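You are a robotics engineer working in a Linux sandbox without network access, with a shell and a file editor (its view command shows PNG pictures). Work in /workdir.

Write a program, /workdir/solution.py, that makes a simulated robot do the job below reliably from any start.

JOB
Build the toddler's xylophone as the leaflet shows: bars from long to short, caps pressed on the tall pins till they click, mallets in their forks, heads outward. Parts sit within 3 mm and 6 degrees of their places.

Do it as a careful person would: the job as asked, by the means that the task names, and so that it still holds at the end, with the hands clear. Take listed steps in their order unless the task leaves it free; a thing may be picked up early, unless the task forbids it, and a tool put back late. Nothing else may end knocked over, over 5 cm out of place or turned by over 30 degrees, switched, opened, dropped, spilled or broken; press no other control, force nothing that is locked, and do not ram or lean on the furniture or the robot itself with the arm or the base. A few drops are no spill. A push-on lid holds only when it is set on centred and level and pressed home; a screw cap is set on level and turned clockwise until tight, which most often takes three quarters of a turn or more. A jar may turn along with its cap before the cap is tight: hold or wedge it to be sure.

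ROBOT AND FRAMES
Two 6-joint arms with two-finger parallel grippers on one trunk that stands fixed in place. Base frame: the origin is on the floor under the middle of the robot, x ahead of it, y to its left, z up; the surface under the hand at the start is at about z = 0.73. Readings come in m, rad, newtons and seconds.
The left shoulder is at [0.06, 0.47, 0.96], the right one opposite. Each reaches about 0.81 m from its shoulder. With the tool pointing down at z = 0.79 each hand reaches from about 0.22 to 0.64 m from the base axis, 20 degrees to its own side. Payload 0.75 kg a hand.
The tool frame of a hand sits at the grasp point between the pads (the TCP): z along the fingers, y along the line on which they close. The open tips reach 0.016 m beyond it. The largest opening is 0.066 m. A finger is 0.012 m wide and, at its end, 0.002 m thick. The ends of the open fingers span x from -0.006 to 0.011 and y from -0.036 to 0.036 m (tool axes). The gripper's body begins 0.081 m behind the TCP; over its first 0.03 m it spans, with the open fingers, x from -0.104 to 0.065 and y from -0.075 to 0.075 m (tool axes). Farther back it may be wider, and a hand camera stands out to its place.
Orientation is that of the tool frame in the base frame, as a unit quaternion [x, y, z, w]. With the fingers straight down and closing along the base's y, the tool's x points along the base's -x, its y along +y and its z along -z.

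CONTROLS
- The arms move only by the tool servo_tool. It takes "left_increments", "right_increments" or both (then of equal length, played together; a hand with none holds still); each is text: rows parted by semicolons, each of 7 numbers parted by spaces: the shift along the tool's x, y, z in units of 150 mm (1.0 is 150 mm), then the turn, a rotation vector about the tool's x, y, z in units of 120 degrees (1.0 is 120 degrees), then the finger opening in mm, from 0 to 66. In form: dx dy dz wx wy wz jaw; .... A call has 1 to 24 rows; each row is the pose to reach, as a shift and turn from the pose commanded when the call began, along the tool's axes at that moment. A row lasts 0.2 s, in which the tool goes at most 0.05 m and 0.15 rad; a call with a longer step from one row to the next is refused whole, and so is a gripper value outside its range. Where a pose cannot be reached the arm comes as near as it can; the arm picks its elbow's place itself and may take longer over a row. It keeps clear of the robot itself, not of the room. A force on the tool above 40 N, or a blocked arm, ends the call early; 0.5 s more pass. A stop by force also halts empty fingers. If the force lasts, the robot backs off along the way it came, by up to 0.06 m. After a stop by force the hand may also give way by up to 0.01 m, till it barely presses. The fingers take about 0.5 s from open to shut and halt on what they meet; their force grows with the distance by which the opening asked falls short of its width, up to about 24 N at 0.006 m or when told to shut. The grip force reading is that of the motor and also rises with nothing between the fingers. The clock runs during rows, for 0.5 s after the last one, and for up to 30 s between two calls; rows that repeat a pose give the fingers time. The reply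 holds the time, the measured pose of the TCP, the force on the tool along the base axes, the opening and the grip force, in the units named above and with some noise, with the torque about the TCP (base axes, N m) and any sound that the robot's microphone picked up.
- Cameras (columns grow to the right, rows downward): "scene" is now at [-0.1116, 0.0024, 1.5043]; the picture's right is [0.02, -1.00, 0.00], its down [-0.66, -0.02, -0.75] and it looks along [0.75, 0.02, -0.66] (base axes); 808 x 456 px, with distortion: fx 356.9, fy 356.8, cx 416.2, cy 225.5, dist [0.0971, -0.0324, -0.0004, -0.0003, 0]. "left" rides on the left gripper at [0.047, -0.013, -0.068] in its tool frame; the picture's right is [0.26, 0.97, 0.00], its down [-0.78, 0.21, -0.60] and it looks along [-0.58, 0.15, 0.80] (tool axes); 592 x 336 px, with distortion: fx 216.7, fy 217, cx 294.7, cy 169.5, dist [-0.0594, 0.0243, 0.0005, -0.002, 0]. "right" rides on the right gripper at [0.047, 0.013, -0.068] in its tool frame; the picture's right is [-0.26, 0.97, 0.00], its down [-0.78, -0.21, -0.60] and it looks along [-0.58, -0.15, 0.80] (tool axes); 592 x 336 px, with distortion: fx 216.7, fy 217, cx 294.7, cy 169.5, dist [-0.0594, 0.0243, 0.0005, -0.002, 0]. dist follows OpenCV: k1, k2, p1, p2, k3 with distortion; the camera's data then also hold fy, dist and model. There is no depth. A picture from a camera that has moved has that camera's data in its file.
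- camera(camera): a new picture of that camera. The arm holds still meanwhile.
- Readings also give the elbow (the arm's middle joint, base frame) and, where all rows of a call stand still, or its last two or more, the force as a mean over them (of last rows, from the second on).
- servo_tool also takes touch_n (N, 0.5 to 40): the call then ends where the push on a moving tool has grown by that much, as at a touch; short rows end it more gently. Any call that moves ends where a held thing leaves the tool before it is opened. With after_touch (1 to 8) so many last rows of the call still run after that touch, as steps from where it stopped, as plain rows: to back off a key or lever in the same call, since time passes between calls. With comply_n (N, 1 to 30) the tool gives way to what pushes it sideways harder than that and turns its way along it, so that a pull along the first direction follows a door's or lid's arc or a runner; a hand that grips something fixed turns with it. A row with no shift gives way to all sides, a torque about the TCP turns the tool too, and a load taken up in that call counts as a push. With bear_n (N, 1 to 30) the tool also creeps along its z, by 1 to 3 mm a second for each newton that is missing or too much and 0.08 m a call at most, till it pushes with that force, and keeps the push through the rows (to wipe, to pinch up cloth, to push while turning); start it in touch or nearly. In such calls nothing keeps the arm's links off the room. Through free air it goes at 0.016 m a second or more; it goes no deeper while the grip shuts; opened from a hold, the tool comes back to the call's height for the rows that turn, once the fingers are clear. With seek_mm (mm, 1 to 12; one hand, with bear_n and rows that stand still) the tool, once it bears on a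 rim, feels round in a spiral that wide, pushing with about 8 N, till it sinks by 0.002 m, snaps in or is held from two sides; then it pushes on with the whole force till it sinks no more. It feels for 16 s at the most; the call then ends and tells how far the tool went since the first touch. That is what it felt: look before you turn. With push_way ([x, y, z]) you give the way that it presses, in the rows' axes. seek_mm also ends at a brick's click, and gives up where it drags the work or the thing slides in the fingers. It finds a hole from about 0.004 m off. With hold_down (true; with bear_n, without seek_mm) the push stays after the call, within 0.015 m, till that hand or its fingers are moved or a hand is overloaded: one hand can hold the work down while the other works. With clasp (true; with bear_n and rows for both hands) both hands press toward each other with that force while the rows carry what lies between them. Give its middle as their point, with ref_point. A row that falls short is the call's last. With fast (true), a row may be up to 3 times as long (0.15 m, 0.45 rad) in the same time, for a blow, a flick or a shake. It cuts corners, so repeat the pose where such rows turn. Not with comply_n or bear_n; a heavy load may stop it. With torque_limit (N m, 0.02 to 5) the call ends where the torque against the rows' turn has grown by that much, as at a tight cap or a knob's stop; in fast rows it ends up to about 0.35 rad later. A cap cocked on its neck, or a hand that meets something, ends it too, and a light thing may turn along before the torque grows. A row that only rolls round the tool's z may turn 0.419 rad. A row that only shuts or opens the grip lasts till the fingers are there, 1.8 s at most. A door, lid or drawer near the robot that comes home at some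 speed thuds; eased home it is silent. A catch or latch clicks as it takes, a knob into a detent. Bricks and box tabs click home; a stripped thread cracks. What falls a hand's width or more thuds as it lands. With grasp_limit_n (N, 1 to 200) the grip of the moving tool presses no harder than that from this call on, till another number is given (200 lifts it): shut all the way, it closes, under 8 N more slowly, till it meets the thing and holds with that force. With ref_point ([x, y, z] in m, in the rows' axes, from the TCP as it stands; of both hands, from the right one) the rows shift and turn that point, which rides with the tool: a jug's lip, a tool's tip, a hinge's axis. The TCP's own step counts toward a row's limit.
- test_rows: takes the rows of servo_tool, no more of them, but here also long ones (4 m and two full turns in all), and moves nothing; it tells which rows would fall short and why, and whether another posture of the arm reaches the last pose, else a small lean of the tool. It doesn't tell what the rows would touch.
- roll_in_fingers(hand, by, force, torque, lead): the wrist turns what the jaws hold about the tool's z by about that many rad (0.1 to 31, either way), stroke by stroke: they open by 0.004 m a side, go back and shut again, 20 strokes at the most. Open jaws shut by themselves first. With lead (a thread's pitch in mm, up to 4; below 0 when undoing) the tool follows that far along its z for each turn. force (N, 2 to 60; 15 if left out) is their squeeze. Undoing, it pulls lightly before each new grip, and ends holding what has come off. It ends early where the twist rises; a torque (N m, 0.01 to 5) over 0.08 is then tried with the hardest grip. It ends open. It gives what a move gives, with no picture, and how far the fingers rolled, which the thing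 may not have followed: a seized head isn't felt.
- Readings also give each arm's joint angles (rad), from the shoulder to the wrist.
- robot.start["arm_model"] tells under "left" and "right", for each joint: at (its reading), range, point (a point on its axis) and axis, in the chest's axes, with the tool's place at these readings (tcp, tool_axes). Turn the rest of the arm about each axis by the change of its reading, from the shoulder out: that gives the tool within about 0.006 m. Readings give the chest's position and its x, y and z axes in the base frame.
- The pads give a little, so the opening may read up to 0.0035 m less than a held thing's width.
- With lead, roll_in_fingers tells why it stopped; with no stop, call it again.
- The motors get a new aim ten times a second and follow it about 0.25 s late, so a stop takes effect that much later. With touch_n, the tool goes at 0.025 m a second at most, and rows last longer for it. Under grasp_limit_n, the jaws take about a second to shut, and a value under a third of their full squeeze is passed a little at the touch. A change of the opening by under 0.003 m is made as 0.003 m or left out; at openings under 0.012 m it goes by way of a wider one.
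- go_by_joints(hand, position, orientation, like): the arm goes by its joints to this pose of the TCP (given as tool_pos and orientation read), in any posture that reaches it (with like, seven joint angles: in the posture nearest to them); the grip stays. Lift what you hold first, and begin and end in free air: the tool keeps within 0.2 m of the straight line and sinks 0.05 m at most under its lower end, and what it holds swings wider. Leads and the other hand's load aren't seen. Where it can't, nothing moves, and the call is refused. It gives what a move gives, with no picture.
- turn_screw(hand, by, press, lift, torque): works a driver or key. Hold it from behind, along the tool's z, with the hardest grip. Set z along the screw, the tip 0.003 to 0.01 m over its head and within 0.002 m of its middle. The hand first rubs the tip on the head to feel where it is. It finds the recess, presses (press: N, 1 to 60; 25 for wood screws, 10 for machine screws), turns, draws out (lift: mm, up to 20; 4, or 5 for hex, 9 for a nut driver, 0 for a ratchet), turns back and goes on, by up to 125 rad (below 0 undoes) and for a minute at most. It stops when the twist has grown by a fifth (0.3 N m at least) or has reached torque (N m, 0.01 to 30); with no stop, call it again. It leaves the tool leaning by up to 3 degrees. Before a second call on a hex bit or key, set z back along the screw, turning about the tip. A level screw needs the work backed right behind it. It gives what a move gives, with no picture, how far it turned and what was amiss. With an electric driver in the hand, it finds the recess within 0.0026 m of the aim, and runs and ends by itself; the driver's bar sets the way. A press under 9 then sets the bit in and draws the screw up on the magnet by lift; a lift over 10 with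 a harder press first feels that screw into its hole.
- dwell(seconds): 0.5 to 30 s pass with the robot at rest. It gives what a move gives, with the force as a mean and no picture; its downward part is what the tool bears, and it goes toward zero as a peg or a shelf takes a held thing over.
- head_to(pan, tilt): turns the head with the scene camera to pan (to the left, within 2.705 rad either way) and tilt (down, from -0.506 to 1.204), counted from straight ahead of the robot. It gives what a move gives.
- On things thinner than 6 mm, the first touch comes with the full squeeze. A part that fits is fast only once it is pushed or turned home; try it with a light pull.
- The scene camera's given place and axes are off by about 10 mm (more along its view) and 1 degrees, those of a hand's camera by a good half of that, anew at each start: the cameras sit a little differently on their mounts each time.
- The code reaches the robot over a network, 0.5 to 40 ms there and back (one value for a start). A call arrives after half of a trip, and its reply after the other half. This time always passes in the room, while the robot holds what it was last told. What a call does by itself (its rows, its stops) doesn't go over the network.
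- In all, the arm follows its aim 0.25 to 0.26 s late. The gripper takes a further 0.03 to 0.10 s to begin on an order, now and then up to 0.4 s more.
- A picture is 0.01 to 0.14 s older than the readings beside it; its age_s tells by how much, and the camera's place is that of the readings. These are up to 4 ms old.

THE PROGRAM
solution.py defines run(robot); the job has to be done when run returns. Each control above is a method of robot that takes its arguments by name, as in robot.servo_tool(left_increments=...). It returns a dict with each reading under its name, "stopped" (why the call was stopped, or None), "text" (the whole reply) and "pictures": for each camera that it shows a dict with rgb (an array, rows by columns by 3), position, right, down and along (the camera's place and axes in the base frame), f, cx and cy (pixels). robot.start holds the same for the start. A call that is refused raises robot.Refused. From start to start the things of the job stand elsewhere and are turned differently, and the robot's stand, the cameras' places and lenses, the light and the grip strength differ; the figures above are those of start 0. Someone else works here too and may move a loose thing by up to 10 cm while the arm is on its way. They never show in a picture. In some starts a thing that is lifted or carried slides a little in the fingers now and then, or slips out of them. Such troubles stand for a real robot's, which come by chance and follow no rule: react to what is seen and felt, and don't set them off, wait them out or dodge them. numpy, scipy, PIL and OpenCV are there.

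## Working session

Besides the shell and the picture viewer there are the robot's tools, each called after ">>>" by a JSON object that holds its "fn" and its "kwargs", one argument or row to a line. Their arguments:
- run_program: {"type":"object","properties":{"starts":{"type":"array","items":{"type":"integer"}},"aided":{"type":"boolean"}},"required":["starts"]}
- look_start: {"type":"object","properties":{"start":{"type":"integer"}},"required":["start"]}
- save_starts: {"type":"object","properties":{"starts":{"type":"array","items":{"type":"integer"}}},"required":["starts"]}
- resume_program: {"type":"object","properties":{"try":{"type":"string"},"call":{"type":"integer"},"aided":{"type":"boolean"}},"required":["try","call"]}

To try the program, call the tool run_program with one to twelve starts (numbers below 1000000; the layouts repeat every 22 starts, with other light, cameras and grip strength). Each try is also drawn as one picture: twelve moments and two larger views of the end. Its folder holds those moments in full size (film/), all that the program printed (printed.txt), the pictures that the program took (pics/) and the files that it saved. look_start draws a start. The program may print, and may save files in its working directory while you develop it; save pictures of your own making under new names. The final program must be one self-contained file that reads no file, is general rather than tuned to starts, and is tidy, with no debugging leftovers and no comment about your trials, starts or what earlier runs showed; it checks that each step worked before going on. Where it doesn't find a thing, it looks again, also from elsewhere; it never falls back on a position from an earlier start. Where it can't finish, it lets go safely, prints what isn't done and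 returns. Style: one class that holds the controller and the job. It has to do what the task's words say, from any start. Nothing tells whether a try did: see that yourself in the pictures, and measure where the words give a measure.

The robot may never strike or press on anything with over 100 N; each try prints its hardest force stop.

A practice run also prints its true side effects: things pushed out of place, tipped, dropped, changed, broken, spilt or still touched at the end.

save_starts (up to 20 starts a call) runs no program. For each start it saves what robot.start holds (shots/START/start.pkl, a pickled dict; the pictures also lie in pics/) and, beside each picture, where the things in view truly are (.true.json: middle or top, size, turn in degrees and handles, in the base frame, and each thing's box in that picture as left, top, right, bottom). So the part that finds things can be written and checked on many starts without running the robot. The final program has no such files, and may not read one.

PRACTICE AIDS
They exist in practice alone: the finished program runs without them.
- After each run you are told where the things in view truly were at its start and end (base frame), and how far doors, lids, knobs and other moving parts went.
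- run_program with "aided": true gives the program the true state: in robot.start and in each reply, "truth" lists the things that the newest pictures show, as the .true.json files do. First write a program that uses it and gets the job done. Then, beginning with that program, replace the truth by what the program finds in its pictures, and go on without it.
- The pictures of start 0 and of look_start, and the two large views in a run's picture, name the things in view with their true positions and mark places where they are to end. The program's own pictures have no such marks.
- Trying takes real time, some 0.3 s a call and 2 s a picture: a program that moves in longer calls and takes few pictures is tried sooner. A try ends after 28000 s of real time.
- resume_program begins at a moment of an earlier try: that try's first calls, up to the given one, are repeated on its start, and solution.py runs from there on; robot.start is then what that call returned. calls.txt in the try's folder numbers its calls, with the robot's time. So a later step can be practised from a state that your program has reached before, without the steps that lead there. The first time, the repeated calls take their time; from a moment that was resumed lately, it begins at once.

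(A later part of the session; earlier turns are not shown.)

```bash
cd /workdir; cat src/d_control.py src/e_survey.py
```

```text
# ---------------------------------------------------------------- the controller and the job

# Where the left hand goes to look: azimuth and tilt in degrees, then x, y and z. The right one mirrors it.
FRAME_LOOKOUTS = ((0, 36, 0.50, 0.08, 0.20), (0, 36, 0.53, 0.07, 0.12), (-5, 50, 0.45, 0.10, 0.14), (-15, 15, 0.50, 0.14, 0.15))
PARKING = (5, 30, 0.36, 0.35, 0.26)
SIDE_LOOKOUTS = ((0, 36, 0.57, 0.30, 0.21), (-15, 45, 0.64, 0.38, 0.19), (30, 36, 0.52, 0.48, 0.22), PARKING)
PATIENCE = 3        # setbacks with a part in the hand before it is put down and taken anew
AWKWARD = 8         # the cost of a route above which a part is better pushed elsewhere first


class Setback(Exception):
    """A step didn't work out; the job looks at things afresh and goes on."""


class XylophoneBuilder:
    # What is estimated: for each arm its joint offsets, its base's place and its camera's mount,
    # and then the frame's x, y and heading.
    ARM_STATE = {"left": slice(0, 15), "right": slice(15, 30)}
    FRAME_STATE = slice(30, 33)
    ARM_DOUBT = np.r_[np.array([2, 2, 2, 3.5, 3.5, 3.5]) * DEG, np.array([2, 2, 6]) * MM, [0.5 * MM] * 3, [0.3 * DEG] * 3]
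    FRAME_DOUBT = np.array([0.03, 0.03, 5 * DEG])

    def __init__(self, robot):
        self.robot = robot
        self.reading = robot.start
        self.command = {hand: self.joints(hand) for hand in HANDS}
        self.jaw = {hand: 66 * MM for hand in HANDS}
        # How far each joint's command leads it when the joint has turned back and when it has turned forth.
        self.trails = {hand: np.array([[-6, -33, -22, -7, -5, -7], [6, -7, -4, 7, 4, 7]]) * 0.001 for hand in HANDS}
        self.correction = {hand: np.eye(4) for hand in HANDS}
        self.anchored = {hand: False for hand in HANDS}
        self.held = {hand: None for hand in HANDS}
        self.mount = dict(MOUNT)
        self.balance = {hand: np.ones(3) for hand in HANDS}
        self.state = np.r_[np.zeros(30), 0.5, 0, 0]
        self.doubt = np.diag(np.r_[self.ARM_DOUBT, self.ARM_DOUBT, self.FRAME_DOUBT] ** 2)
        self.mat = box(shift(0.55, 0, TABLE), [0.2, 0.5, -TABLE])
        self.furniture = [TRUNK_PLATE, leaflet_box(self.mat)]
        self.last_seen = None
        self.mishaps = []       # the tool's poses at the setbacks and pushes for the present place
        self.places = new_places()
        self.parts = [new_part(place.kind, place.index if place.kind == "bar" else None) for place in self.places]

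    # ------------------------------------------------------------ where things are

    def joints(self, hand):
        """The joint angles as the motors read them, made finer by the reading of the tool's pose."""
        q = np.delete(self.reading[hand + "_joint angles"], 2) * joint_signs(hand) + JOINT_ZERO
        read = pose(Rotation.from_quat(self.reading[hand + "_orientation"]).as_matrix(), self.reading[hand + "_tool_pos"])
        misses = to_twist(inv(read) @ forward(hand, q + 1e-6 * np.eye(7, 6, -1))) * np.repeat([12, 1], 3)
        slopes = (misses[1:] - misses[0]).T / 1e-6
        return q - np.linalg.solve(slopes.T @ slopes + np.eye(6), slopes.T @ misses[0])

    def tool_at(self, hand, q, state=None):
        """Where the tool truly is when the motors read q."""
        arm = (self.state if state is None else state)[self.ARM_STATE[hand]]
        return shift(*(arm[6:9] - MAT_HEIGHT * EZ)) @ forward(hand, q + arm[:6])

    def joints_for(self, hand, T, near=0.0):
        """What the motors read when the tool is at T, with the wrist rolled to within half a turn of `near`."""
        arm = self.state[self.ARM_STATE[hand]]
        q = inverse(hand, shift(*(MAT_HEIGHT * EZ - arm[6:9])) @ T)
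        out_of_reach = q[..., 2] <= 0
        q = q - arm[:6]
        q[..., 2] = np.where(out_of_reach, np.minimum(q[..., 2], 0), q[..., 2])
        q[..., 5] = near + (q[..., 5] - near + np.pi) % (2 * np.pi) - np.pi
        return q

    def tool(self, hand):
        return self.correction[hand] @ self.tool_at(hand, self.joints(hand))

    def camera_mount(self, hand, state=None):
        return from_twist((self.state if state is None else state)[self.ARM_STATE[hand]][9:]) @ self.mount[hand]

    def frame(self, state=None):
        x, y, yaw = (self.state if state is None else state)[self.FRAME_STATE]
        return flat(x, y, 0, yaw)

    def where(self, part):
        return part.T if part.seat is None else self.frame() @ part.seat

    def floor(self, spot):
        """The height of what a loose thing lies on there."""
        x, y, _ = apply(inv(self.frame()), np.r_[spot[:2], 0])
        if PLATE_NEAR < x < PLATE_FAR and abs(y) < PLATE_HALF_WIDTH:
            return PLATE_TOP
        return 0.0 if (abs(apply(inv(self.mat.T), np.r_[spot[:2], 0])) < self.mat.half)[:2].all() else TABLE

    def on_frame(self, spot):
        return self.floor(spot) == PLATE_TOP

    def floor_boxes(self):
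        return [box(shift(0.5, 0, TABLE - 0.05), [1, 1, 0.05]), self.mat]

    def part_boxes(self, but=None):
        known = [part for part in self.parts if part is not but and self.where(part) is not None]
        return [b for part in known for b in moved(self.where(part), part.boxes)]

    def obstacles(self, but=None):
        return self.furniture + moved(self.frame(), frame_boxes()) + self.part_boxes(but)

    def surroundings(self, part, sunk=1.5 * MM):
        """What a hand that holds the part must keep clear of. The fingers may touch the table."""
        return self.obstacles(part) + moved(shift(z=-sunk), self.floor_boxes())

    # ------------------------------------------------------------ moving

    def call(self, control, **arguments):
        try:
            reply = getattr(self.robot, control)(**arguments)
        except self.robot.Refused as refusal:
            raise Setback(f"{control} was refused: {refusal}") from None
        if "left_tool_pos" in reply:
            self.reading = reply
        self.listen(str(reply.get("heard", "")))
        return reply

    def listen(self, sounds):
        """A cap snaps as it goes home, and pops if it comes off again. It is the one that a hand is at."""
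        if "snap" in sounds or "pop" in sounds:
            tips = apply(inv(self.frame()), [apply(self.tool(hand), PAD) for hand in HANDS])
            gaps = [length(tips - place.seat[:3, 3]).min() if place.kind == "cap" else np.inf for place in self.places]
            if min(gaps) < 0.05:
                self.places[np.argmin(gaps)].clicked = sounds.rfind("snap") > sounds.rfind("pop")

    def move(self, hand, rows):
        """Plays joint commands, one to a row."""
        rows = np.vstack([self.command[hand], np.clip(rows, JOINT_LOW - JOINT_SPARE, JOINT_HIGH + JOINT_SPARE)])
        rows = np.vstack([np.linspace(a, b, 2 + int(stride(forward(hand, np.array([a, b])))[0] / 2.4))[1:] for a, b in zip(rows, rows[1:])])
        for first in range(0, len(rows), 24):
            poses = forward(hand, np.vstack([self.command[hand], rows[first:first + 24]]))
            steps = to_twist(inv(poses[0]) @ poses[1:]) / np.repeat([0.15, 120 * DEG], 3)
            text = "; ".join(" ".join(f"{v:.6f}" for v in step) + f" {self.jaw[hand] / MM:.1f}" for step in steps)
            reply = self.call("servo_tool", **{hand + "_increments": text}, fast=bool(stride(poses).max() > 0.98))
            self.command[hand] = rows[first:first + 24][-1].copy()
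            if reply["stopped"] or "out of reach" in reply["text"]:
                self.command[hand], self.anchored[hand] = self.joints(hand), False
                raise Setback(f"a move was cut short: {reply['stopped'] or 'out of reach'}")

    def set_jaw(self, hand, opening):
        self.jaw[hand] = opening
        self.move(hand, [self.command[hand]])

    def anchor(self, hand):
        """Gives the arm an absolute command, so that the increments that follow count from a known pose."""
        q = self.command[hand]
        T = forward(hand, q)
        like = (q - JOINT_ZERO) * joint_signs(hand)
        with suppress(Setback):
            self.call("go_by_joints", hand=hand, position=T[:3, 3].tolist(),
                      orientation=Rotation.from_matrix(T[:3, :3]).as_quat().tolist(), like=np.insert(like, 2, 0).tolist())
            self.anchored[hand] = True

    def follow(self, hand, waypoints, pace):
        """Runs through joint readings, leading each joint by its trail. Pace 1 is 0.2 m a second."""
        corners = np.vstack([self.joints(hand), waypoints])
        at = np.linspace(0, len(corners) - 1, 40 * len(corners))
        path = np.stack([np.interp(at, np.arange(len(corners)), column) for column in corners.T], -1)
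        effort = np.maximum(stride(forward(hand, path)) / 0.85, abs(np.diff(path, axis=0)).max(1) / 0.2) / pace
        done = np.r_[0, np.cumsum(effort + 1e-9)]
        ramp = np.ones(1)
        while ramp.sum() < done[-1] or (pace > 1 and len(ramp) < 3):
            count = np.arange(len(ramp) + 1) + 1
            ramp = np.minimum(1, np.minimum(count, count[::-1]) / (1 + pace))
        marks = np.r_[0, np.cumsum(ramp)] / ramp.sum() * done[-1]
        path = np.stack([np.interp(marks, done, column) for column in path.T], -1)
        back, forth = self.trails[hand][:, None] * sagging(path)
        lead, rows = np.clip(self.command[hand] - path[0], back[0], forth[0]), []
        for k in range(1, len(path)):
            way = (path[k] - path[k - 1]) * len(path)
            lead = np.where(way > 0.0005, forth[k], np.where(way < -0.0005, back[k], lead))
            if k == 1 and abs(path[0] + lead - self.command[hand])[:3].max() > 0.004:
                rows.append(path[0] + lead)
            rows.append(path[k] + lead)
        self.move(hand, rows + rows[-1:])

    def travel(self, hand, goal):
        """Takes the hand through free air to a pose, by the lowest way that keeps clear of everything."""
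        if not self.anchored[hand]:
            self.anchor(hand)
        self.correction[hand] = np.eye(4)
        start, end = self.joints(hand), np.clip(self.joints_for(hand, goal), JOINT_LOW, JOINT_HIGH)
        part, boxes = self.held[hand], self.floor_boxes() + self.obstacles()
        pieces = np.concatenate([finger_pieces(max(self.jaw[hand], self.reading[hand + "_grip_width"])), body_pieces(hand)])
        if part:
            pieces = np.concatenate([pieces, corners_of(moved(part.in_hand, part.boxes))])
        ends = clearances(pieces, self.tool_at(hand, np.array([start, end])), boxes)
        ways = []
        for height in (0, 0.03, 0.06, 0.1, 0.15, 0.21):
            corners = np.array([start, raised(hand, start, height), raised(hand, end, height), end])
            path = np.vstack([np.linspace(a, b, n) for a, b, n in zip(corners, corners[1:], (4, 30, 4))])
            poses = self.tool_at(hand, path)
            wanted = np.minimum(0.025, np.min([gap - 2 * MM + 0.1 * length(poses[:, :3, 3] - T[:3, 3])
                                               for gap, T in zip(ends, poses[[0, -1]])], 0))
            ways.append(((clearances(pieces, poses, boxes) - wanted).min(), corners))
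            if ways[-1][0] >= 0:
                break
        self.follow(hand, max(ways, key=lambda way: way[0])[1][1:], 1.3 if part else 2.0)

    def park(self, hand):
        if length(self.tool(hand)[:3, 3] - lookout(hand, PARKING)[:3, 3]) > 0.05:
            self.travel(hand, lookout(hand, PARKING))

    def rise(self, hand, height):
        """Moves the tool straight up."""
        start = self.joints(hand)
        poses = pose(np.eye(3), np.outer([0.25, 0.5, 0.75, 1], height * EZ)) @ self.tool_at(hand, start)
        self.follow(hand, self.joints_for(hand, poses, start[5]), 0.3)

    def land(self, hand, goal, points=(PAD,), tolerance=np.inf):
        """Settles the tool at a pose nearby, till these points of it are sideways within the tolerance.

        The joints stick, so small corrections are lost. Each attempt therefore swings them all back
        and ends with the same move from above, which also leaves them ready to go on downward.
        """
        goal_read = inv(self.correction[hand]) @ goal
        wanted, above = self.joints_for(hand, np.array([goal_read, shift(z=0.04) @ goal_read]), self.joints(hand)[5])
        swing = np.copysign(np.maximum(abs(above - wanted), [0.022, 0.055, 0.035, 0.028, 0.028, 0.028]), above - wanted)
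        way, scale = (np.int8(swing < 0), np.arange(6)), sagging(wanted)
        for attempt in range(6):
            aim = wanted + self.trails[hand][way] * scale
            self.move(hand, aim + np.outer([0.7, 1, 1, 0.7, 0.45, 0.25, 0.1, 0, 0], swing))
            lead = np.clip((self.command[hand] - self.joints(hand)) / scale, -0.06, 0.03)
            self.trails[hand][way] += (0.4 if attempt else 0.7) * (lead - self.trails[hand][way])
            miss = apply(self.tool(hand), points) - apply(goal, points)
            if length(miss[:, :2]).max() < tolerance * (1 + 0.15 * attempt) and abs(miss[:, 2]).max() < 3 * MM + tolerance:
                break

    def slide(self, hand, way, step=1.5 * MM):
        """Moves the command along a straight way."""
        start = self.joints(hand)
        spots = np.linspace(np.zeros(3), way, 2 + int(length(way) / step))
        path = self.joints_for(hand, pose(np.eye(3), spots) @ self.tool_at(hand, start), start[5])
        self.move(hand, self.command[hand] + path[1:] - path[0])

    def lower_to(self, hand, height, point=PAD, step=1.5 * MM):
        """Lowers a point of the tool to a height, or a little way against what stops it. Returns how far it is short."""
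        short = apply(self.tool(hand), point)[2] - height
        for attempt in range(3):
            if short < 0.8 * MM or (attempt and self.reading[hand + "_contact_force"][2] > 12):
                break
            self.slide(hand, -EZ * (min(short, 3 * MM) if attempt else short), step)
            short = apply(self.tool(hand), point)[2] - height
        return short

    def press(self, hand, place, forces):
        """Presses straight down with these forces in turn, till the cap of the place clicks.

        The joints are soft, so each is commanded ahead by as much as its share of the force bends it.
        """
        heights = apply(forward(hand, self.joints(hand) + 1e-6 * np.eye(7, 6, -1)), [PAD])[:, 0, 2]
        give = (heights[0] - heights[1:]) / 1e-6 / JOINT_STIFFNESS
        lead, height = self.command[hand] - self.joints(hand), apply(self.tool(hand), PAD)[2]

        def bear(force):
            self.move(hand, np.linspace(self.command[hand], self.joints(hand) + lead + force * give, 4)[[1, 2, 3, 3]])

        self.doubt[self.FRAME_STATE, self.FRAME_STATE] += np.diag([1.5 * MM, 1.5 * MM, 0.3 * DEG]) ** 2
        for force in forces:
            bear(force)
            felt, sunk = self.reading[hand + "_contact_force"][2], height - apply(self.tool(hand), PAD)[2]
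            self.note("press", force, self.reading[hand + "_contact_force"], sunk * 1000)
            if place.clicked or felt > 33 or sunk > 9 * MM:
< truncated lines 266-300 >
            hide(view, corners)

        def camera(state):
            return self.tool_at(hand, view.q, state) @ self.camera_mount(hand, state)

        view.T, frame = camera(self.state), self.frame()
        slopes = np.array([to_twist(inv(frame) @ view.T @ inv(camera(state)) @ self.frame(state))
                           for state in self.state + 1e-6 * np.eye(33)]).T / 1e-6
        play = slopes[:, arm][:, 9:] @ spread(0.6, 0.2) @ slopes[:, arm][:, 9:].T
        loosened = self.doubt + np.diag(np.r_[np.zeros(30), self.FRAME_DOUBT * (1 if search else 0.1)] ** 2)
        seated = [part for part in self.parts if part.seat is not None]
        outline = partial(frame_outline, [place.part for place in self.places if place.done])
        riding = frame_boxes()[1:] + [b for part in seated for b in moved(part.seat, part.boxes)]
        lying = [b for part in self.parts if part.T is not None for b in moved(part.T, part.boxes)]

        def fitted(start, doubt, reaches):
            return fit_outline([view], outline, frame, slopes @ doubt @ slopes.T + play, reaches, start,
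                               lying + moved(start, riding))

        fits = [fitted(frame, loosened, (4, 3, 2, 1.5))]
        if fits[0].share < 0.85:
            fits.append(fitted(fitted(frame, loosened, (10, 8, 6)).T, loosened, (4, 3, 2, 1.5)))
        if search and max(fit.share for fit in fits) < 0.8:
            steps = np.arange(-0.14, 0.141, 0.004)
            moves = grid(steps, steps, np.arange(-15, 16, 3) * DEG)
            for start in best_placements([view], outline, frame @ pose(about(EZ, moves[:, 2]), moves * [1, 1, 0]), 6):
                fits.append(fitted(fitted(start, loosened, (8, 6, 5)).T, loosened, (4, 3, 2, 1.5)))
        fit = max(fits, key=lambda fit: fit.count * fit.share ** 2)
        change = to_twist(inv(frame) @ fit.T)
        surprised = change @ np.linalg.solve(slopes @ self.doubt @ slopes.T + play + fit.covariance, change) > 40
        if fit.share < max(least, 0.65 * surprised) or fit.count < (100 if search else 50 if surprised else 15):
            return False
        if surprised:
            self.doubt = loosened
        fit, covariance = fitted(fit.T, self.doubt, (1.5,)), slopes @ self.doubt @ slopes.T + play
        gain = self.doubt @ slopes.T @ inv(covariance)
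        self.state = self.state + gain @ to_twist(inv(frame) @ fit.T)
        self.doubt = self.doubt - gain @ (covariance - fit.covariance) @ gain.T
        view.T = self.frame() @ inv(fit.T) @ view.T
        self.correction[hand] = view.T @ inv(camera(self.state))
        self.note("frame", view, fit)
        return True

    def note(self, *what):
        pass

    # ------------------------------------------------------------ surveying

    def calibrate(self):
        """Measures the cameras' mounts and colours, the arms' offsets and the frame. Returns the views taken."""
        views = []
        self.park("right")
        for hand in HANDS:
            own = [self.look_from(hand, lookout(hand, spot)) for spot in FRAME_LOOKOUTS + SIDE_LOOKOUTS]
            self.find_mount(own[:3])
            views += own
        first_doubt = self.doubt.copy()
        for hand in HANDS:
            own, sighted = [view for view in views if view.hand == hand], []
            for view in own:
                self.cover_fingers(view)
                if self.sight_frame(view, search=not sighted, least=0.75):
                    sighted.append(view)
            if not sighted:
                raise Setback(f"the {hand} camera doesn't find the frame")
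            plate = apply(self.frame(), grid(np.arange(-50, -25, 5) * MM, np.arange(-170, 171, 10) * MM, [PLATE_TOP]))
            colours = [colour_at(view, plate) for view in sighted]
            gain = np.float32(WOOD / np.median([colour for colour in colours if colour is not None], 0))
            self.balance[hand] = self.balance[hand] * gain
            for view in own:
                view.image *= gain
        self.doubt = first_doubt
        for view in views + views[:2]:
            self.sight_frame(view, least=0.7)
        return views

    def find_frame(self, hand):
        """Looks for the frame from above, and from elsewhere if need be. Returns the view that shows it."""
        self.make_room(hand)
        for spot in FRAME_LOOKOUTS[:1] + ((0, 20, 0.42, 0.05, 0.22), (-20, 40, 0.55, 0.2, 0.22)):
            view = self.look_from(hand, lookout(hand, spot))
            if self.sight_frame(view, search=True, least=0.65):
                return view
        raise Setback("the frame can't be found")

    def map_mat(self, spots, colours):
        dark = colours.any(-1) & (colours[..., 2] > 0.75 * colours[..., 0]) & (colours[..., 0] < 0.6 * WOOD[0])
        labels, _ = ndimage.label(ndimage.binary_closing(dark, iterations=8))
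        largest = labels == np.argmax(np.bincount(labels.ravel())[1:]) + 1
        self.mat = box_round(spots[ndimage.binary_opening(dark & largest, np.ones((8, 8)))], TABLE, 0)
        self.mat.half[:2] += MAT_BORDER
        self.furniture = [TRUNK_PLATE, leaflet_box(self.mat)]

    def map_clutter(self, spots, colours):
        """Puts boxes round what else lies on the table beside the mat and before it."""
        on_mat, saturation = apply(inv(self.mat.T), spots), colouring(colours)[2]
        bare = colours.any(-1) & ((abs(on_mat[..., 1]) > self.mat.half[1]) | (on_mat[..., 0] < -self.mat.half[0]))
        for b in self.part_boxes():
            bare &= (abs(apply(inv(b.T), spots)) > b.half + 0.012)[..., :2].any(-1)
        odd = bare & (abs(saturation - np.median(saturation[bare])) > 0.17)
        labels, count = ndimage.label(ndimage.binary_opening(ndimage.binary_closing(odd, iterations=2), np.ones((10, 10))))
        for label in range(1, count + 1):
            low = box_round(spots[labels == label], TABLE, 0.03)
            self.furniture += [low, box(low.T, np.maximum(low.half + [-0.02, -0.02, 0.04], 0.01))]

    def missing(self):
        return [part for part in self.parts if self.where(part) is None and part.in_hand is None]

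    def blockers(self, but=None):
        return moved(self.frame(), frame_boxes()[1:]) + self.part_boxes(but) + moved(shift(z=-2 * MM), [self.mat])

    def taken(self, part, T, eye):
        """Tells whether what is seen at T from the eye is another part, which is known."""
        spots = np.array([self.where(other)[:3, 3] for other in self.parts
                          if other is not part and other.name == part.name and self.where(other) is not None]).reshape(-1, 3)
        return bool((length(np.cross(spots - eye, unit(T[:3, 3] - eye))) < 11 * MM).any())

    def ways_to_lie(self, part, T, eye):
        """The poses in which a loose part may rest that is seen about at T from the eye."""
        spot = T[:3, 3]
        inside = self.mat.half[:2] - abs(apply(inv(self.mat.T), spot)[:2])
        side = inside.argmin()
        outward = self.mat.T[:3, side] * np.sign(apply(inv(self.mat.T), spot)[side])
        level = flat(0, 0, 0, heading(T)) @ part.rests[0]
        lying = list(part.rests[[0, *range(1, 25, 2)]]) if part.kind == "cap" else [level]
        if part.kind == "mallet":
            lying.append(flat(0, 0, FORK_SEAT, heading(T)))
        ways = [shift(z=floor) @ way for way in lying for floor in {self.floor(spot + k * 12 * MM * outward) for k in (-1, 1)}]
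        extent = abs(outward @ level[:3, :3]) @ part.boxes[0].half
        if part.kind == "bar" and -extent < inside[side] < 8 * MM:
            over = max(-inside[side], 0)
            tipping = about(np.cross(EZ, outward), np.arcsin(-TABLE / (over + extent)))
            ways.append(pose(tipping, np.zeros(3)) @ shift(*over * outward) @ level)

        def sighted(way):
            return pose(way[:3, :3], eye + (spot - eye) * (way[2, 3] - eye[2]) / (spot[2] - eye[2]))

        ways = [sighted(way) for way in ways]
        for bar in self.parts if part.kind == "cap" else ():
            if bar.kind == "bar" and self.where(bar) is not None:
                on_top = [sighted(shift(z=self.where(bar)[2, 3] + BAR_THICKNESS / 2) @ way) for way in lying]
                ways += [way for way in on_top if (abs((inv(self.where(bar)) @ way)[:3, 3]) < bar.boxes[0].half + 3 * MM)[:2].all()]
        return ways

    def tumbled(self, view, part, T):
        """Poses for a part that is seen about at T, and may have fallen any way and onto anything."""
        eye, level = view.T[:3, 3], about(EZ, heading(T))
        along = 12 * MM if part.kind == "bar" else 3 * MM
        height, pitch, yaw, x, y = grid(np.arange(0, 66, 7) * MM, np.arange(-27, 28, 9) * DEG, (-4 * DEG, 0, 4 * DEG),
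                                        np.linspace(-along, along, 7), np.arange(-4, 5, 2) * MM).T
        spots = eye + np.outer((height - eye[2]) / (T[2, 3] - eye[2]), T[:3, 3] - eye) + np.c_[x, y, 0 * x] @ level.T
        for way in part.tumbles:
            yield best_placements([view], part.outline, pose(level @ about(EZ, yaw) @ about(EY, pitch) @ way, spots), blur=1.3)[0]

    def measure(self, view, part, guess, boxes, reaches=(3, 2, 1.5, 1.5), fallen=False):
        """Fits a loose part that is seen about at the guess. Returns None unless its shape and colour agree."""
        eye = view.T[:3, 3]

        def fitted(T, tilt=None):
            rise = 1.2 if part.kind == "cap" and not tilt else 2.5
            tilt = tilt or (0.3 if part.kind == "cap" or abs(T[2, 2]) > 0.9998 else 2.5)
            fit = fit_outline([view], part.outline, T, spread_in(T, (8, 8, rise), (tilt, tilt, 10)), reaches, boxes=boxes)
            fit.merit, fit.eye = fit.share * min(1, fit.count / 40) ** 0.5 - 0.008 * fit.strain, eye
            return fit

        if self.taken(part, guess, eye):
            return None
        fit = first = fitted(guess)
        if fallen or (first.share > 0.35 and (first.merit < 0.96 or part.kind == "bar")):
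            fit = max([first] + [fitted(T) for T in self.ways_to_lie(part, first.T, eye)],
                      key=lambda fit: fit.merit + 0.02 * (fit is first))
        if fallen and fit.merit < 0.85:
            others = [fitted(T, 6) for T in self.tumbled(view, part, guess)]
            gaps = clearances(corners_of(part.boxes), np.array([other.T for other in others]), self.floor_boxes() + self.obstacles(part))
            others = [other for other, gap in zip(others, gaps) if abs(gap) < 5 * MM and other.merit > max(0.72, fit.merit + 0.1)]
            fit = max(others, key=lambda fit: fit.merit * fit.count, default=fit)
        if fit.merit < 0.55 or fit.count < (18 if part.kind == "cap" else 30):
            return None
        if self.taken(part, fit.T, eye) or not looks_like(view, part, fit.T):
            return None
        if part.kind == "cap":
            other = fitted(fit.T @ UPSIDE_DOWN)
            if cap_upset(view, fit.T) or (hole_shown(view, fit.T) is None and other.merit > fit.merit + 0.02):
                fit = other
            nearest = min(self.ways_to_lie(part, fit.T, eye), key=lambda T: length((abs(T[2, 2]) - abs(fit.T[2, 2]), T[2, 3] - fit.T[2, 3])))
            if abs(nearest[2, 3] - fit.T[2, 3]) < 3.5 * MM:
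                fit.T[:3, 3] = nearest[:3, 3]
        fit.quality = fit.merit ** 3 * fit.count / (0.3 + length(fit.T[:3, 3] - eye))
        return fit

    def find_parts(self, views, fallen=False):
        """Looks in the views for the parts that are missing."""
        leaflet = leaflet_box(self.mat)

        def vacant(part, T):
            x, y = T[:2, 3]
            in_bounds = 0.1 < x < 0.85 and abs(y) < 0.66 and (abs(apply(inv(leaflet.T), T[:3, 3])) > leaflet.half + [0, 0, 1]).any()
            others = [other for other in self.parts if self.where(other) is not None and (part.kind, other.kind) != ("cap", "bar")]
            return in_bounds and all(length(self.where(other)[:2, 3] - T[:2, 3]) > 0.014 for other in others)

        for name in dict.fromkeys(part.name for part in self.missing()):
            wanted = [part for part in self.missing() if part.name == name]
            boxes = self.blockers()
            fits = [self.measure(view, wanted[0], T, boxes, fallen=fallen)
                    for view in views for T in guesses_for(view, wanted[0], self.floor) if vacant(wanted[0], T)]
            for fit in sorted(filter(None, fits), key=lambda fit: -fit.quality):
                plain = fit.share > 0.72 or not self.on_frame(fit.T[:3, 3])
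                if wanted and plain and vacant(wanted[-1], fit.T) and not self.taken(wanted[-1], fit.T, fit.eye):
                    self.note("found", wanted[-1], fit)
                    wanted.pop().T = fit.T

    def overlook(self, spot, shifted, height=0.17):
        """A hand and a pose from which its camera sees a spot from above."""
        hand = "left" if spot[1] > 0 else "right"
        azimuth, tilt, back = grid(np.arange(-90, 91, 15) * DEG, np.arange(25, 56, 5) * DEG, (0.03, 0.07, 0.11)).T
        ways = leaning(azimuth, tilt)
        poses = pose(ways, np.r_[spot[:2], height] - back[:, None] * unit(ways[:, :, 2] * [1, 1, 0]))
        room = np.minimum(leeway(self.joints_for(hand, poses)), 0.1)
        room -= clearances(body_pieces(hand), poses, self.furniture) < 0.02
        return hand, poses[np.argmax(room - 0.02 * abs(azimuth - shifted) - 0.05 * abs(tilt - 35 * DEG) - 0.2 * back)]

    def search(self, found, near=None, all_over=True):
        """Looks for missing parts, round a spot and then all over, till `found` says that it will do."""
        spots = [] if near is None else [near[:2] + step for step in ((0, 0), (-0.07, 0.06), (0.03, -0.08), (-0.09, -0.06), (0.04, 0.09))]
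        for side in (1, -1) if all_over else ():
            spots += list(grid((0.38, 0.62), side * np.array([0.08, 0.27, 0.46])) + np.random.uniform(-0.04, 0.04, 2))
        if spots and not found():
            self.find_parts([self.find_frame("left" if spots[0][1] > 0 else "right")], fallen=True)
        for spot in spots:
            if found():
                break
            hand, T = self.overlook(spot, np.random.uniform(-0.8, 0.8))
            self.make_room(hand)
            self.jaw[hand] = 66 * MM
            view = self.look_from(hand, T)
            self.sight_frame(view, least=0.7)
            self.find_parts([view], fallen=True)

    def survey(self):
        views = self.calibrate()
        xs, ys = np.arange(0.26, 0.86, 4 * MM), np.arange(-0.76, 0.76, 4 * MM)
        spots = grid(xs, ys, [0]).reshape(len(xs), len(ys), 3)
        colours = top_view(views, spots)
        self.map_mat(spots, colours)
        self.find_parts(views)
        self.map_clutter(spots, colours)
        self.search(lambda: not self.missing())
        for part in self.parts:
            if part.kind == "mallet" and part.T is not None and part.T[2, 3] > FORK_SEAT - 4 * MM:
                for y in FORK_Y:
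                    self.furniture += moved(flat(*part.T[:2, 3], 0, heading(part.T) + np.pi / 2), fork_boxes(0, HEAD_Y - y, 0))
```

```bash
cd /workdir; cat src/f_plan.py
```

```text
    # ------------------------------------------------------------ planning

    def pose_costs(self, hand, tools):
        """What these poses of the tool cost: more as joints come near their ends, and where things went wrong before."""
        tilt = np.arcsin(np.minimum(length(tools[:, :2, 2]), 1))
        costs = 2 * lack(leeway(self.joints_for(hand, tools)), 0.25) + 0.5 * (tools[:, 2, 0] < 0) + (tilt / DEG - 30) ** 2 / 2000
        for T in self.mishaps:
            apart = (length((tools - T)[:, :2, 3]) / 0.04) ** 2 + ((tools - T)[:, :3, :3] ** 2).sum((1, 2)) / 0.2
            costs += np.exp(-apart)
        return costs

    def hold_costs(self, hand, part, T, tools, boxes):
        """What these poses of the tool cost for holding the part at T: more as the hand comes near the boxes, if any."""
        costs = self.pose_costs(hand, tools)
        if boxes:
            widths = width_in(part, inv(T) @ tools)
            for width in np.unique(widths):
                chosen = np.isfinite(costs) & (widths == width)
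                costs[chosen] += 2 * lack(clearances(finger_pieces(width + JAW_SPARE), tools[chosen], boxes, 4 * MM) - MM, 3 * MM)
            chosen = np.isfinite(costs)
            costs[chosen] += 2 * lack(clearances(body_pieces(hand), tools[chosen], boxes, 15 * MM), 15 * MM)
        return costs

    def holds(self, hand, part, T, grips, final=False, boxes=None):
        """For each grip, the least cost of holding the part at T, and the tool's pose for it."""
        turned = T @ part.symmetries
        upward = np.einsum("si,gij->sgj", turned[:, 2, :3], grips[:, :3, :3])
        usable = (upward[..., 2] < -0.5) & (abs(upward[..., 1]) < {"bar": 0.45, "cap": 0.15, "mallet": 1}[part.kind])
        if final and part.kind != "mallet":
            usable &= upward[..., 0] > 0.25
        costs, (symmetry, grip) = np.full(usable.shape, np.inf), np.nonzero(usable)
        if usable.any():
            costs[usable] = self.hold_costs(hand, part, T, turned[symmetry] @ grips[grip], boxes)
        return costs.min(0), turned[costs.argmin(0)] @ grips

    def takes(self, hand, part, T):
        """For each grip, the least cost of taking the part that lies at T, and the tool's pose for it.

        A bar that lies across at the end of the arm's reach is taken askew: the closing fingers turn it.
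        """
        boxes = self.surroundings(part)
        costs, tools = self.holds(hand, part, T, part.grips, boxes=boxes)
        if part.kind == "bar" and T[2, 2] > 0.9 and (costs + part.costs).min() > 2:
            for symmetry, skew in product(part.symmetries, np.arange(-42, 43, 6) * DEG):
                turned = askew(T @ symmetry @ part.grips, skew)
                more = self.hold_costs(hand, part, T, turned, boxes) + 1.5 + (skew / (15 * DEG)) ** 2
                chosen = np.isfinite(more)
                ends = shift(z=3 * MM) @ turned[chosen] @ inv(part.grips[chosen])
                more[chosen] += 3 * (clearances(corners_of(part.boxes), ends, boxes + [self.mat], MM) < 0)
                tools, costs = np.where((more < costs)[:, None, None], turned, tools), np.minimum(more, costs)
        return costs + part.costs, tools

    def resting_poses(self, part):
        """Where and how the part can be put down for a while: level, and well clear of other things."""
        spots = grid((0.28, 0.31, 0.34, 0.42, 0.5), (0, 0.06, -0.06, 0.12, -0.12, 0.26, -0.26, 0.34, -0.34))
        poses = np.concatenate([shift(*spot, self.floor(spot)) @ part.rests for spot in spots])
        pieces = corners_of(part.boxes)
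        poses = poses[clearances(pieces, poses, self.obstacles(part), 0.03) > 0.025]
        on_mat = abs(apply(inv(self.mat.T) @ poses, pieces.reshape(-1, 3))[..., :2]) - self.mat.half[:2]
        return poses[(on_mat < -0.012).all((1, 2)) | (on_mat > 0.015).all(1).any(1)]

    def route(self, part, place, starts, reluctance=0):
        """The cheapest way to the place from these holds, straight or by a rest on the table.

        The starts give grips and their costs for each hand; the reluctance adds to the cost of going straight.
        The result has the hand, the grip's number, the part's pose at the end of this leg, and whether
        that is its place. It is None if there is no way.
        """
        boxes, goal = self.surroundings(part), self.frame() @ place.seat
        at_first = boxes if part.in_hand is None else self.surroundings(part, 8 * MM)

        def legs(T, final, boxes, extra=0):
            for hand, (grips, costs) in starts.items():
                which = cheapest_few(costs, len(costs) if final else 200)
                if len(which):
                    more, tools = self.holds(hand, part, T, grips[which], final, boxes)
                    best = (costs[which] + more).argmin()
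                    yield SimpleNamespace(cost=costs[which[best]] + more[best] + extra, hand=hand, grip=which[best],
                                          T=tools[best] @ inv(grips[which[best]]), final=final)

        def onward(T, boxes):
            chosen = [(hand, cheapest_few(costs, 200), costs) for hand, costs in ends.items()]
            return 1 + min((self.holds(hand, part, T, part.grips[which], boxes=boxes)[0] + costs[which]).min(initial=20)
                           for hand, which, costs in chosen)

        least = min(costs.min() for _, costs in starts.values())
        routes = list(legs(goal, True, at_first, reluctance))
        if routes and min(route.cost for route in routes) > least + 2:
            ends = {hand: self.holds(hand, part, goal, part.grips, True, boxes)[0] + part.costs for hand in HANDS}
            rests = self.resting_poses(part)
            rough = np.array([min(route.cost for route in legs(T, False, None, onward(T, None))) for T in rests])
            for k in cheapest_few(rough, 40):
                if rough[k] > min(route.cost for route in routes) - 0.7:
                    break
                routes += legs(rests[k], False, at_first, onward(rests[k], boxes))
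        return min((route for route in routes if np.isfinite(route.cost)), key=lambda route: route.cost, default=None)

    def any_rest(self, hand):
        """A pose in which the held part meets a free spot of the table, however it sits in the fingers."""
        part, boxes = self.held[hand], self.obstacles()
        spots = np.unique(self.resting_poses(part)[:, :2, 3].round(2), axis=0)
        ways = pose(leaning(*grid(np.arange(-90, 91, 30) * DEG, np.arange(0, 51, 10) * DEG).T), np.zeros(3))
        own = corners_of(moved(part.in_hand, part.boxes))
        pieces = np.concatenate([own, finger_pieces(part.width)])
        ways[:, :3, 3] = -np.c_[(ways @ part.in_hand)[:, :2, 3], apply(ways, pieces.reshape(-1, 3))[..., 2].min(1)]
        tools = np.array([shift(*spot, self.floor(spot)) @ way for spot in spots for way in ways]).reshape(-1, 4, 4)
        costs = (self.pose_costs(hand, tools) + 100 * apply(tools, own.reshape(-1, 3))[..., 2].max(1)
                 + 2 * lack(clearances(np.concatenate([pieces, body_pieces(hand)]), tools, boxes), 0.04))
        if not np.isfinite(costs).any():
            raise Setback("there is no free spot on the table")
        return tools[costs.argmin()] @ part.in_hand

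    def pushes(self, part):
        """The ways to move a loose part with the shut fingertips: the spot that they touch, their way, and their run-ups.

        They can push at its sides or, without a run-up, drag a bar by one of its holes, which doesn't turn it.
        """
        corners = corners_of(moved(part.T, part.boxes))[-1]
        body = box_round(corners, 0, 2 * corners[:, 2].max() - 16 * MM)
        for axis, side, far in product((0, 1), (1, -1), (0.02, 0.035, 0.05)):
            inward, across = -side * body.T[:3, axis], body.half[1 - axis] * body.T[:3, 1 - axis]
            for share in (0, 0.45, -0.45, 0.85, -0.85) if length(across) > 0.02 else (0,):
                yield body.T[:3, 3] - body.half[axis] * inward + share * across, far * inward, (0.01, 0.016, 0.026)
        if part.kind == "bar" and part.T[2, 2] > 0.98:
            for hole, azimuth, far in product(apply(part.T, -part.marks), np.arange(0, 360, 30) * DEG, (0.03, 0.06, 0.11, 0.2)):
                yield hole, far * about(EZ, heading(self.mat.T) + azimuth)[:, 0], (0,)

    def push_costs(self, hand, tools, way, boxes):
        """What these first poses of the tool cost for a push along the way."""
        fingers, costs = finger_pieces(0), np.zeros(len(tools))
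        for share in (0, 1, 0.5):
            chosen = np.isfinite(costs)
            if chosen.any():
                there = shift(*share * way) @ tools[chosen]
                costs[chosen] += (self.pose_costs(hand, there) / 2 + lack(clearances(fingers, there, boxes, 4 * MM), 3 * MM)
                                  + lack(clearances(body_pieces(hand), there, boxes, 15 * MM), 15 * MM))
        return costs

    def prospect(self, part, T):
        """The cost of taking a part if it lay at T. Where that is high, what counts is how much nearer it has come."""
        now, then = (min(length((there[:3, 3] - shoulder)[:2]) for shoulder in SHOULDER.values()) for there in (part.T, T))
        return min([self.takes(hand, part, T)[0].min() for hand in HANDS] + [max(4, AWKWARD + 100 * (then - now))])

    def best_push(self, part):
        """The push after which a part is best taken: cost, hand, the tool's first pose, its way and the part's last pose."""
        boxes, own, options = self.surroundings(part, 3 * MM), moved(part.T, part.boxes), []
        ways = leaning(*grid(np.arange(-90, 91, 15) * DEG, np.arange(5, 56, 10) * DEG).T)
        bottom = np.sort(corners_of(own)[0, :, 2])[3]
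        for spot, way, run_ups in self.pushes(part):
            path = pushed(part.T, spot, way, 0.8 * part.boxes[-1].half[0] if any(run_ups) else np.inf)
            levels = [bottom] * (len(path) - 1) + [min(self.floor(path[-1][:3, 3]), bottom)]
            path = np.array([flat(*T[:2, 3], level, heading(T)) for T, level in zip(path, levels)]) @ part.rests[0]
            end = path[-1]
            on_table = 0.22 < end[0, 3] < 0.8 and abs(end[1, 3]) < 0.62
            if not on_table or clearances(corners_of(part.boxes), path[3:], boxes).min() < -3 * MM:
                continue
            found = []
            for hand, run_up in product(HANDS, run_ups):
                start, whole = spot - run_up * unit(way), way + run_up * unit(way)
                tools = pose(ways, np.r_[start[:2], max(self.floor(start), start[2])]) @ shift(*-TIP)
                costs = self.push_costs(hand, tools, whole, boxes) + 4 * length(whole)
                if run_up:
                    costs += 2 * lack(clearances(finger_pieces(0), tools, own) - 2 * MM, 3 * MM)
                found.append((costs.min(), hand, tools[costs.argmin()], whole, end))
            cost, *push = min(found, key=lambda option: option[0])
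            if np.isfinite(cost):
                options.append((cost + self.prospect(part, end), *push))
        return min(options, key=lambda option: option[0], default=None)
```

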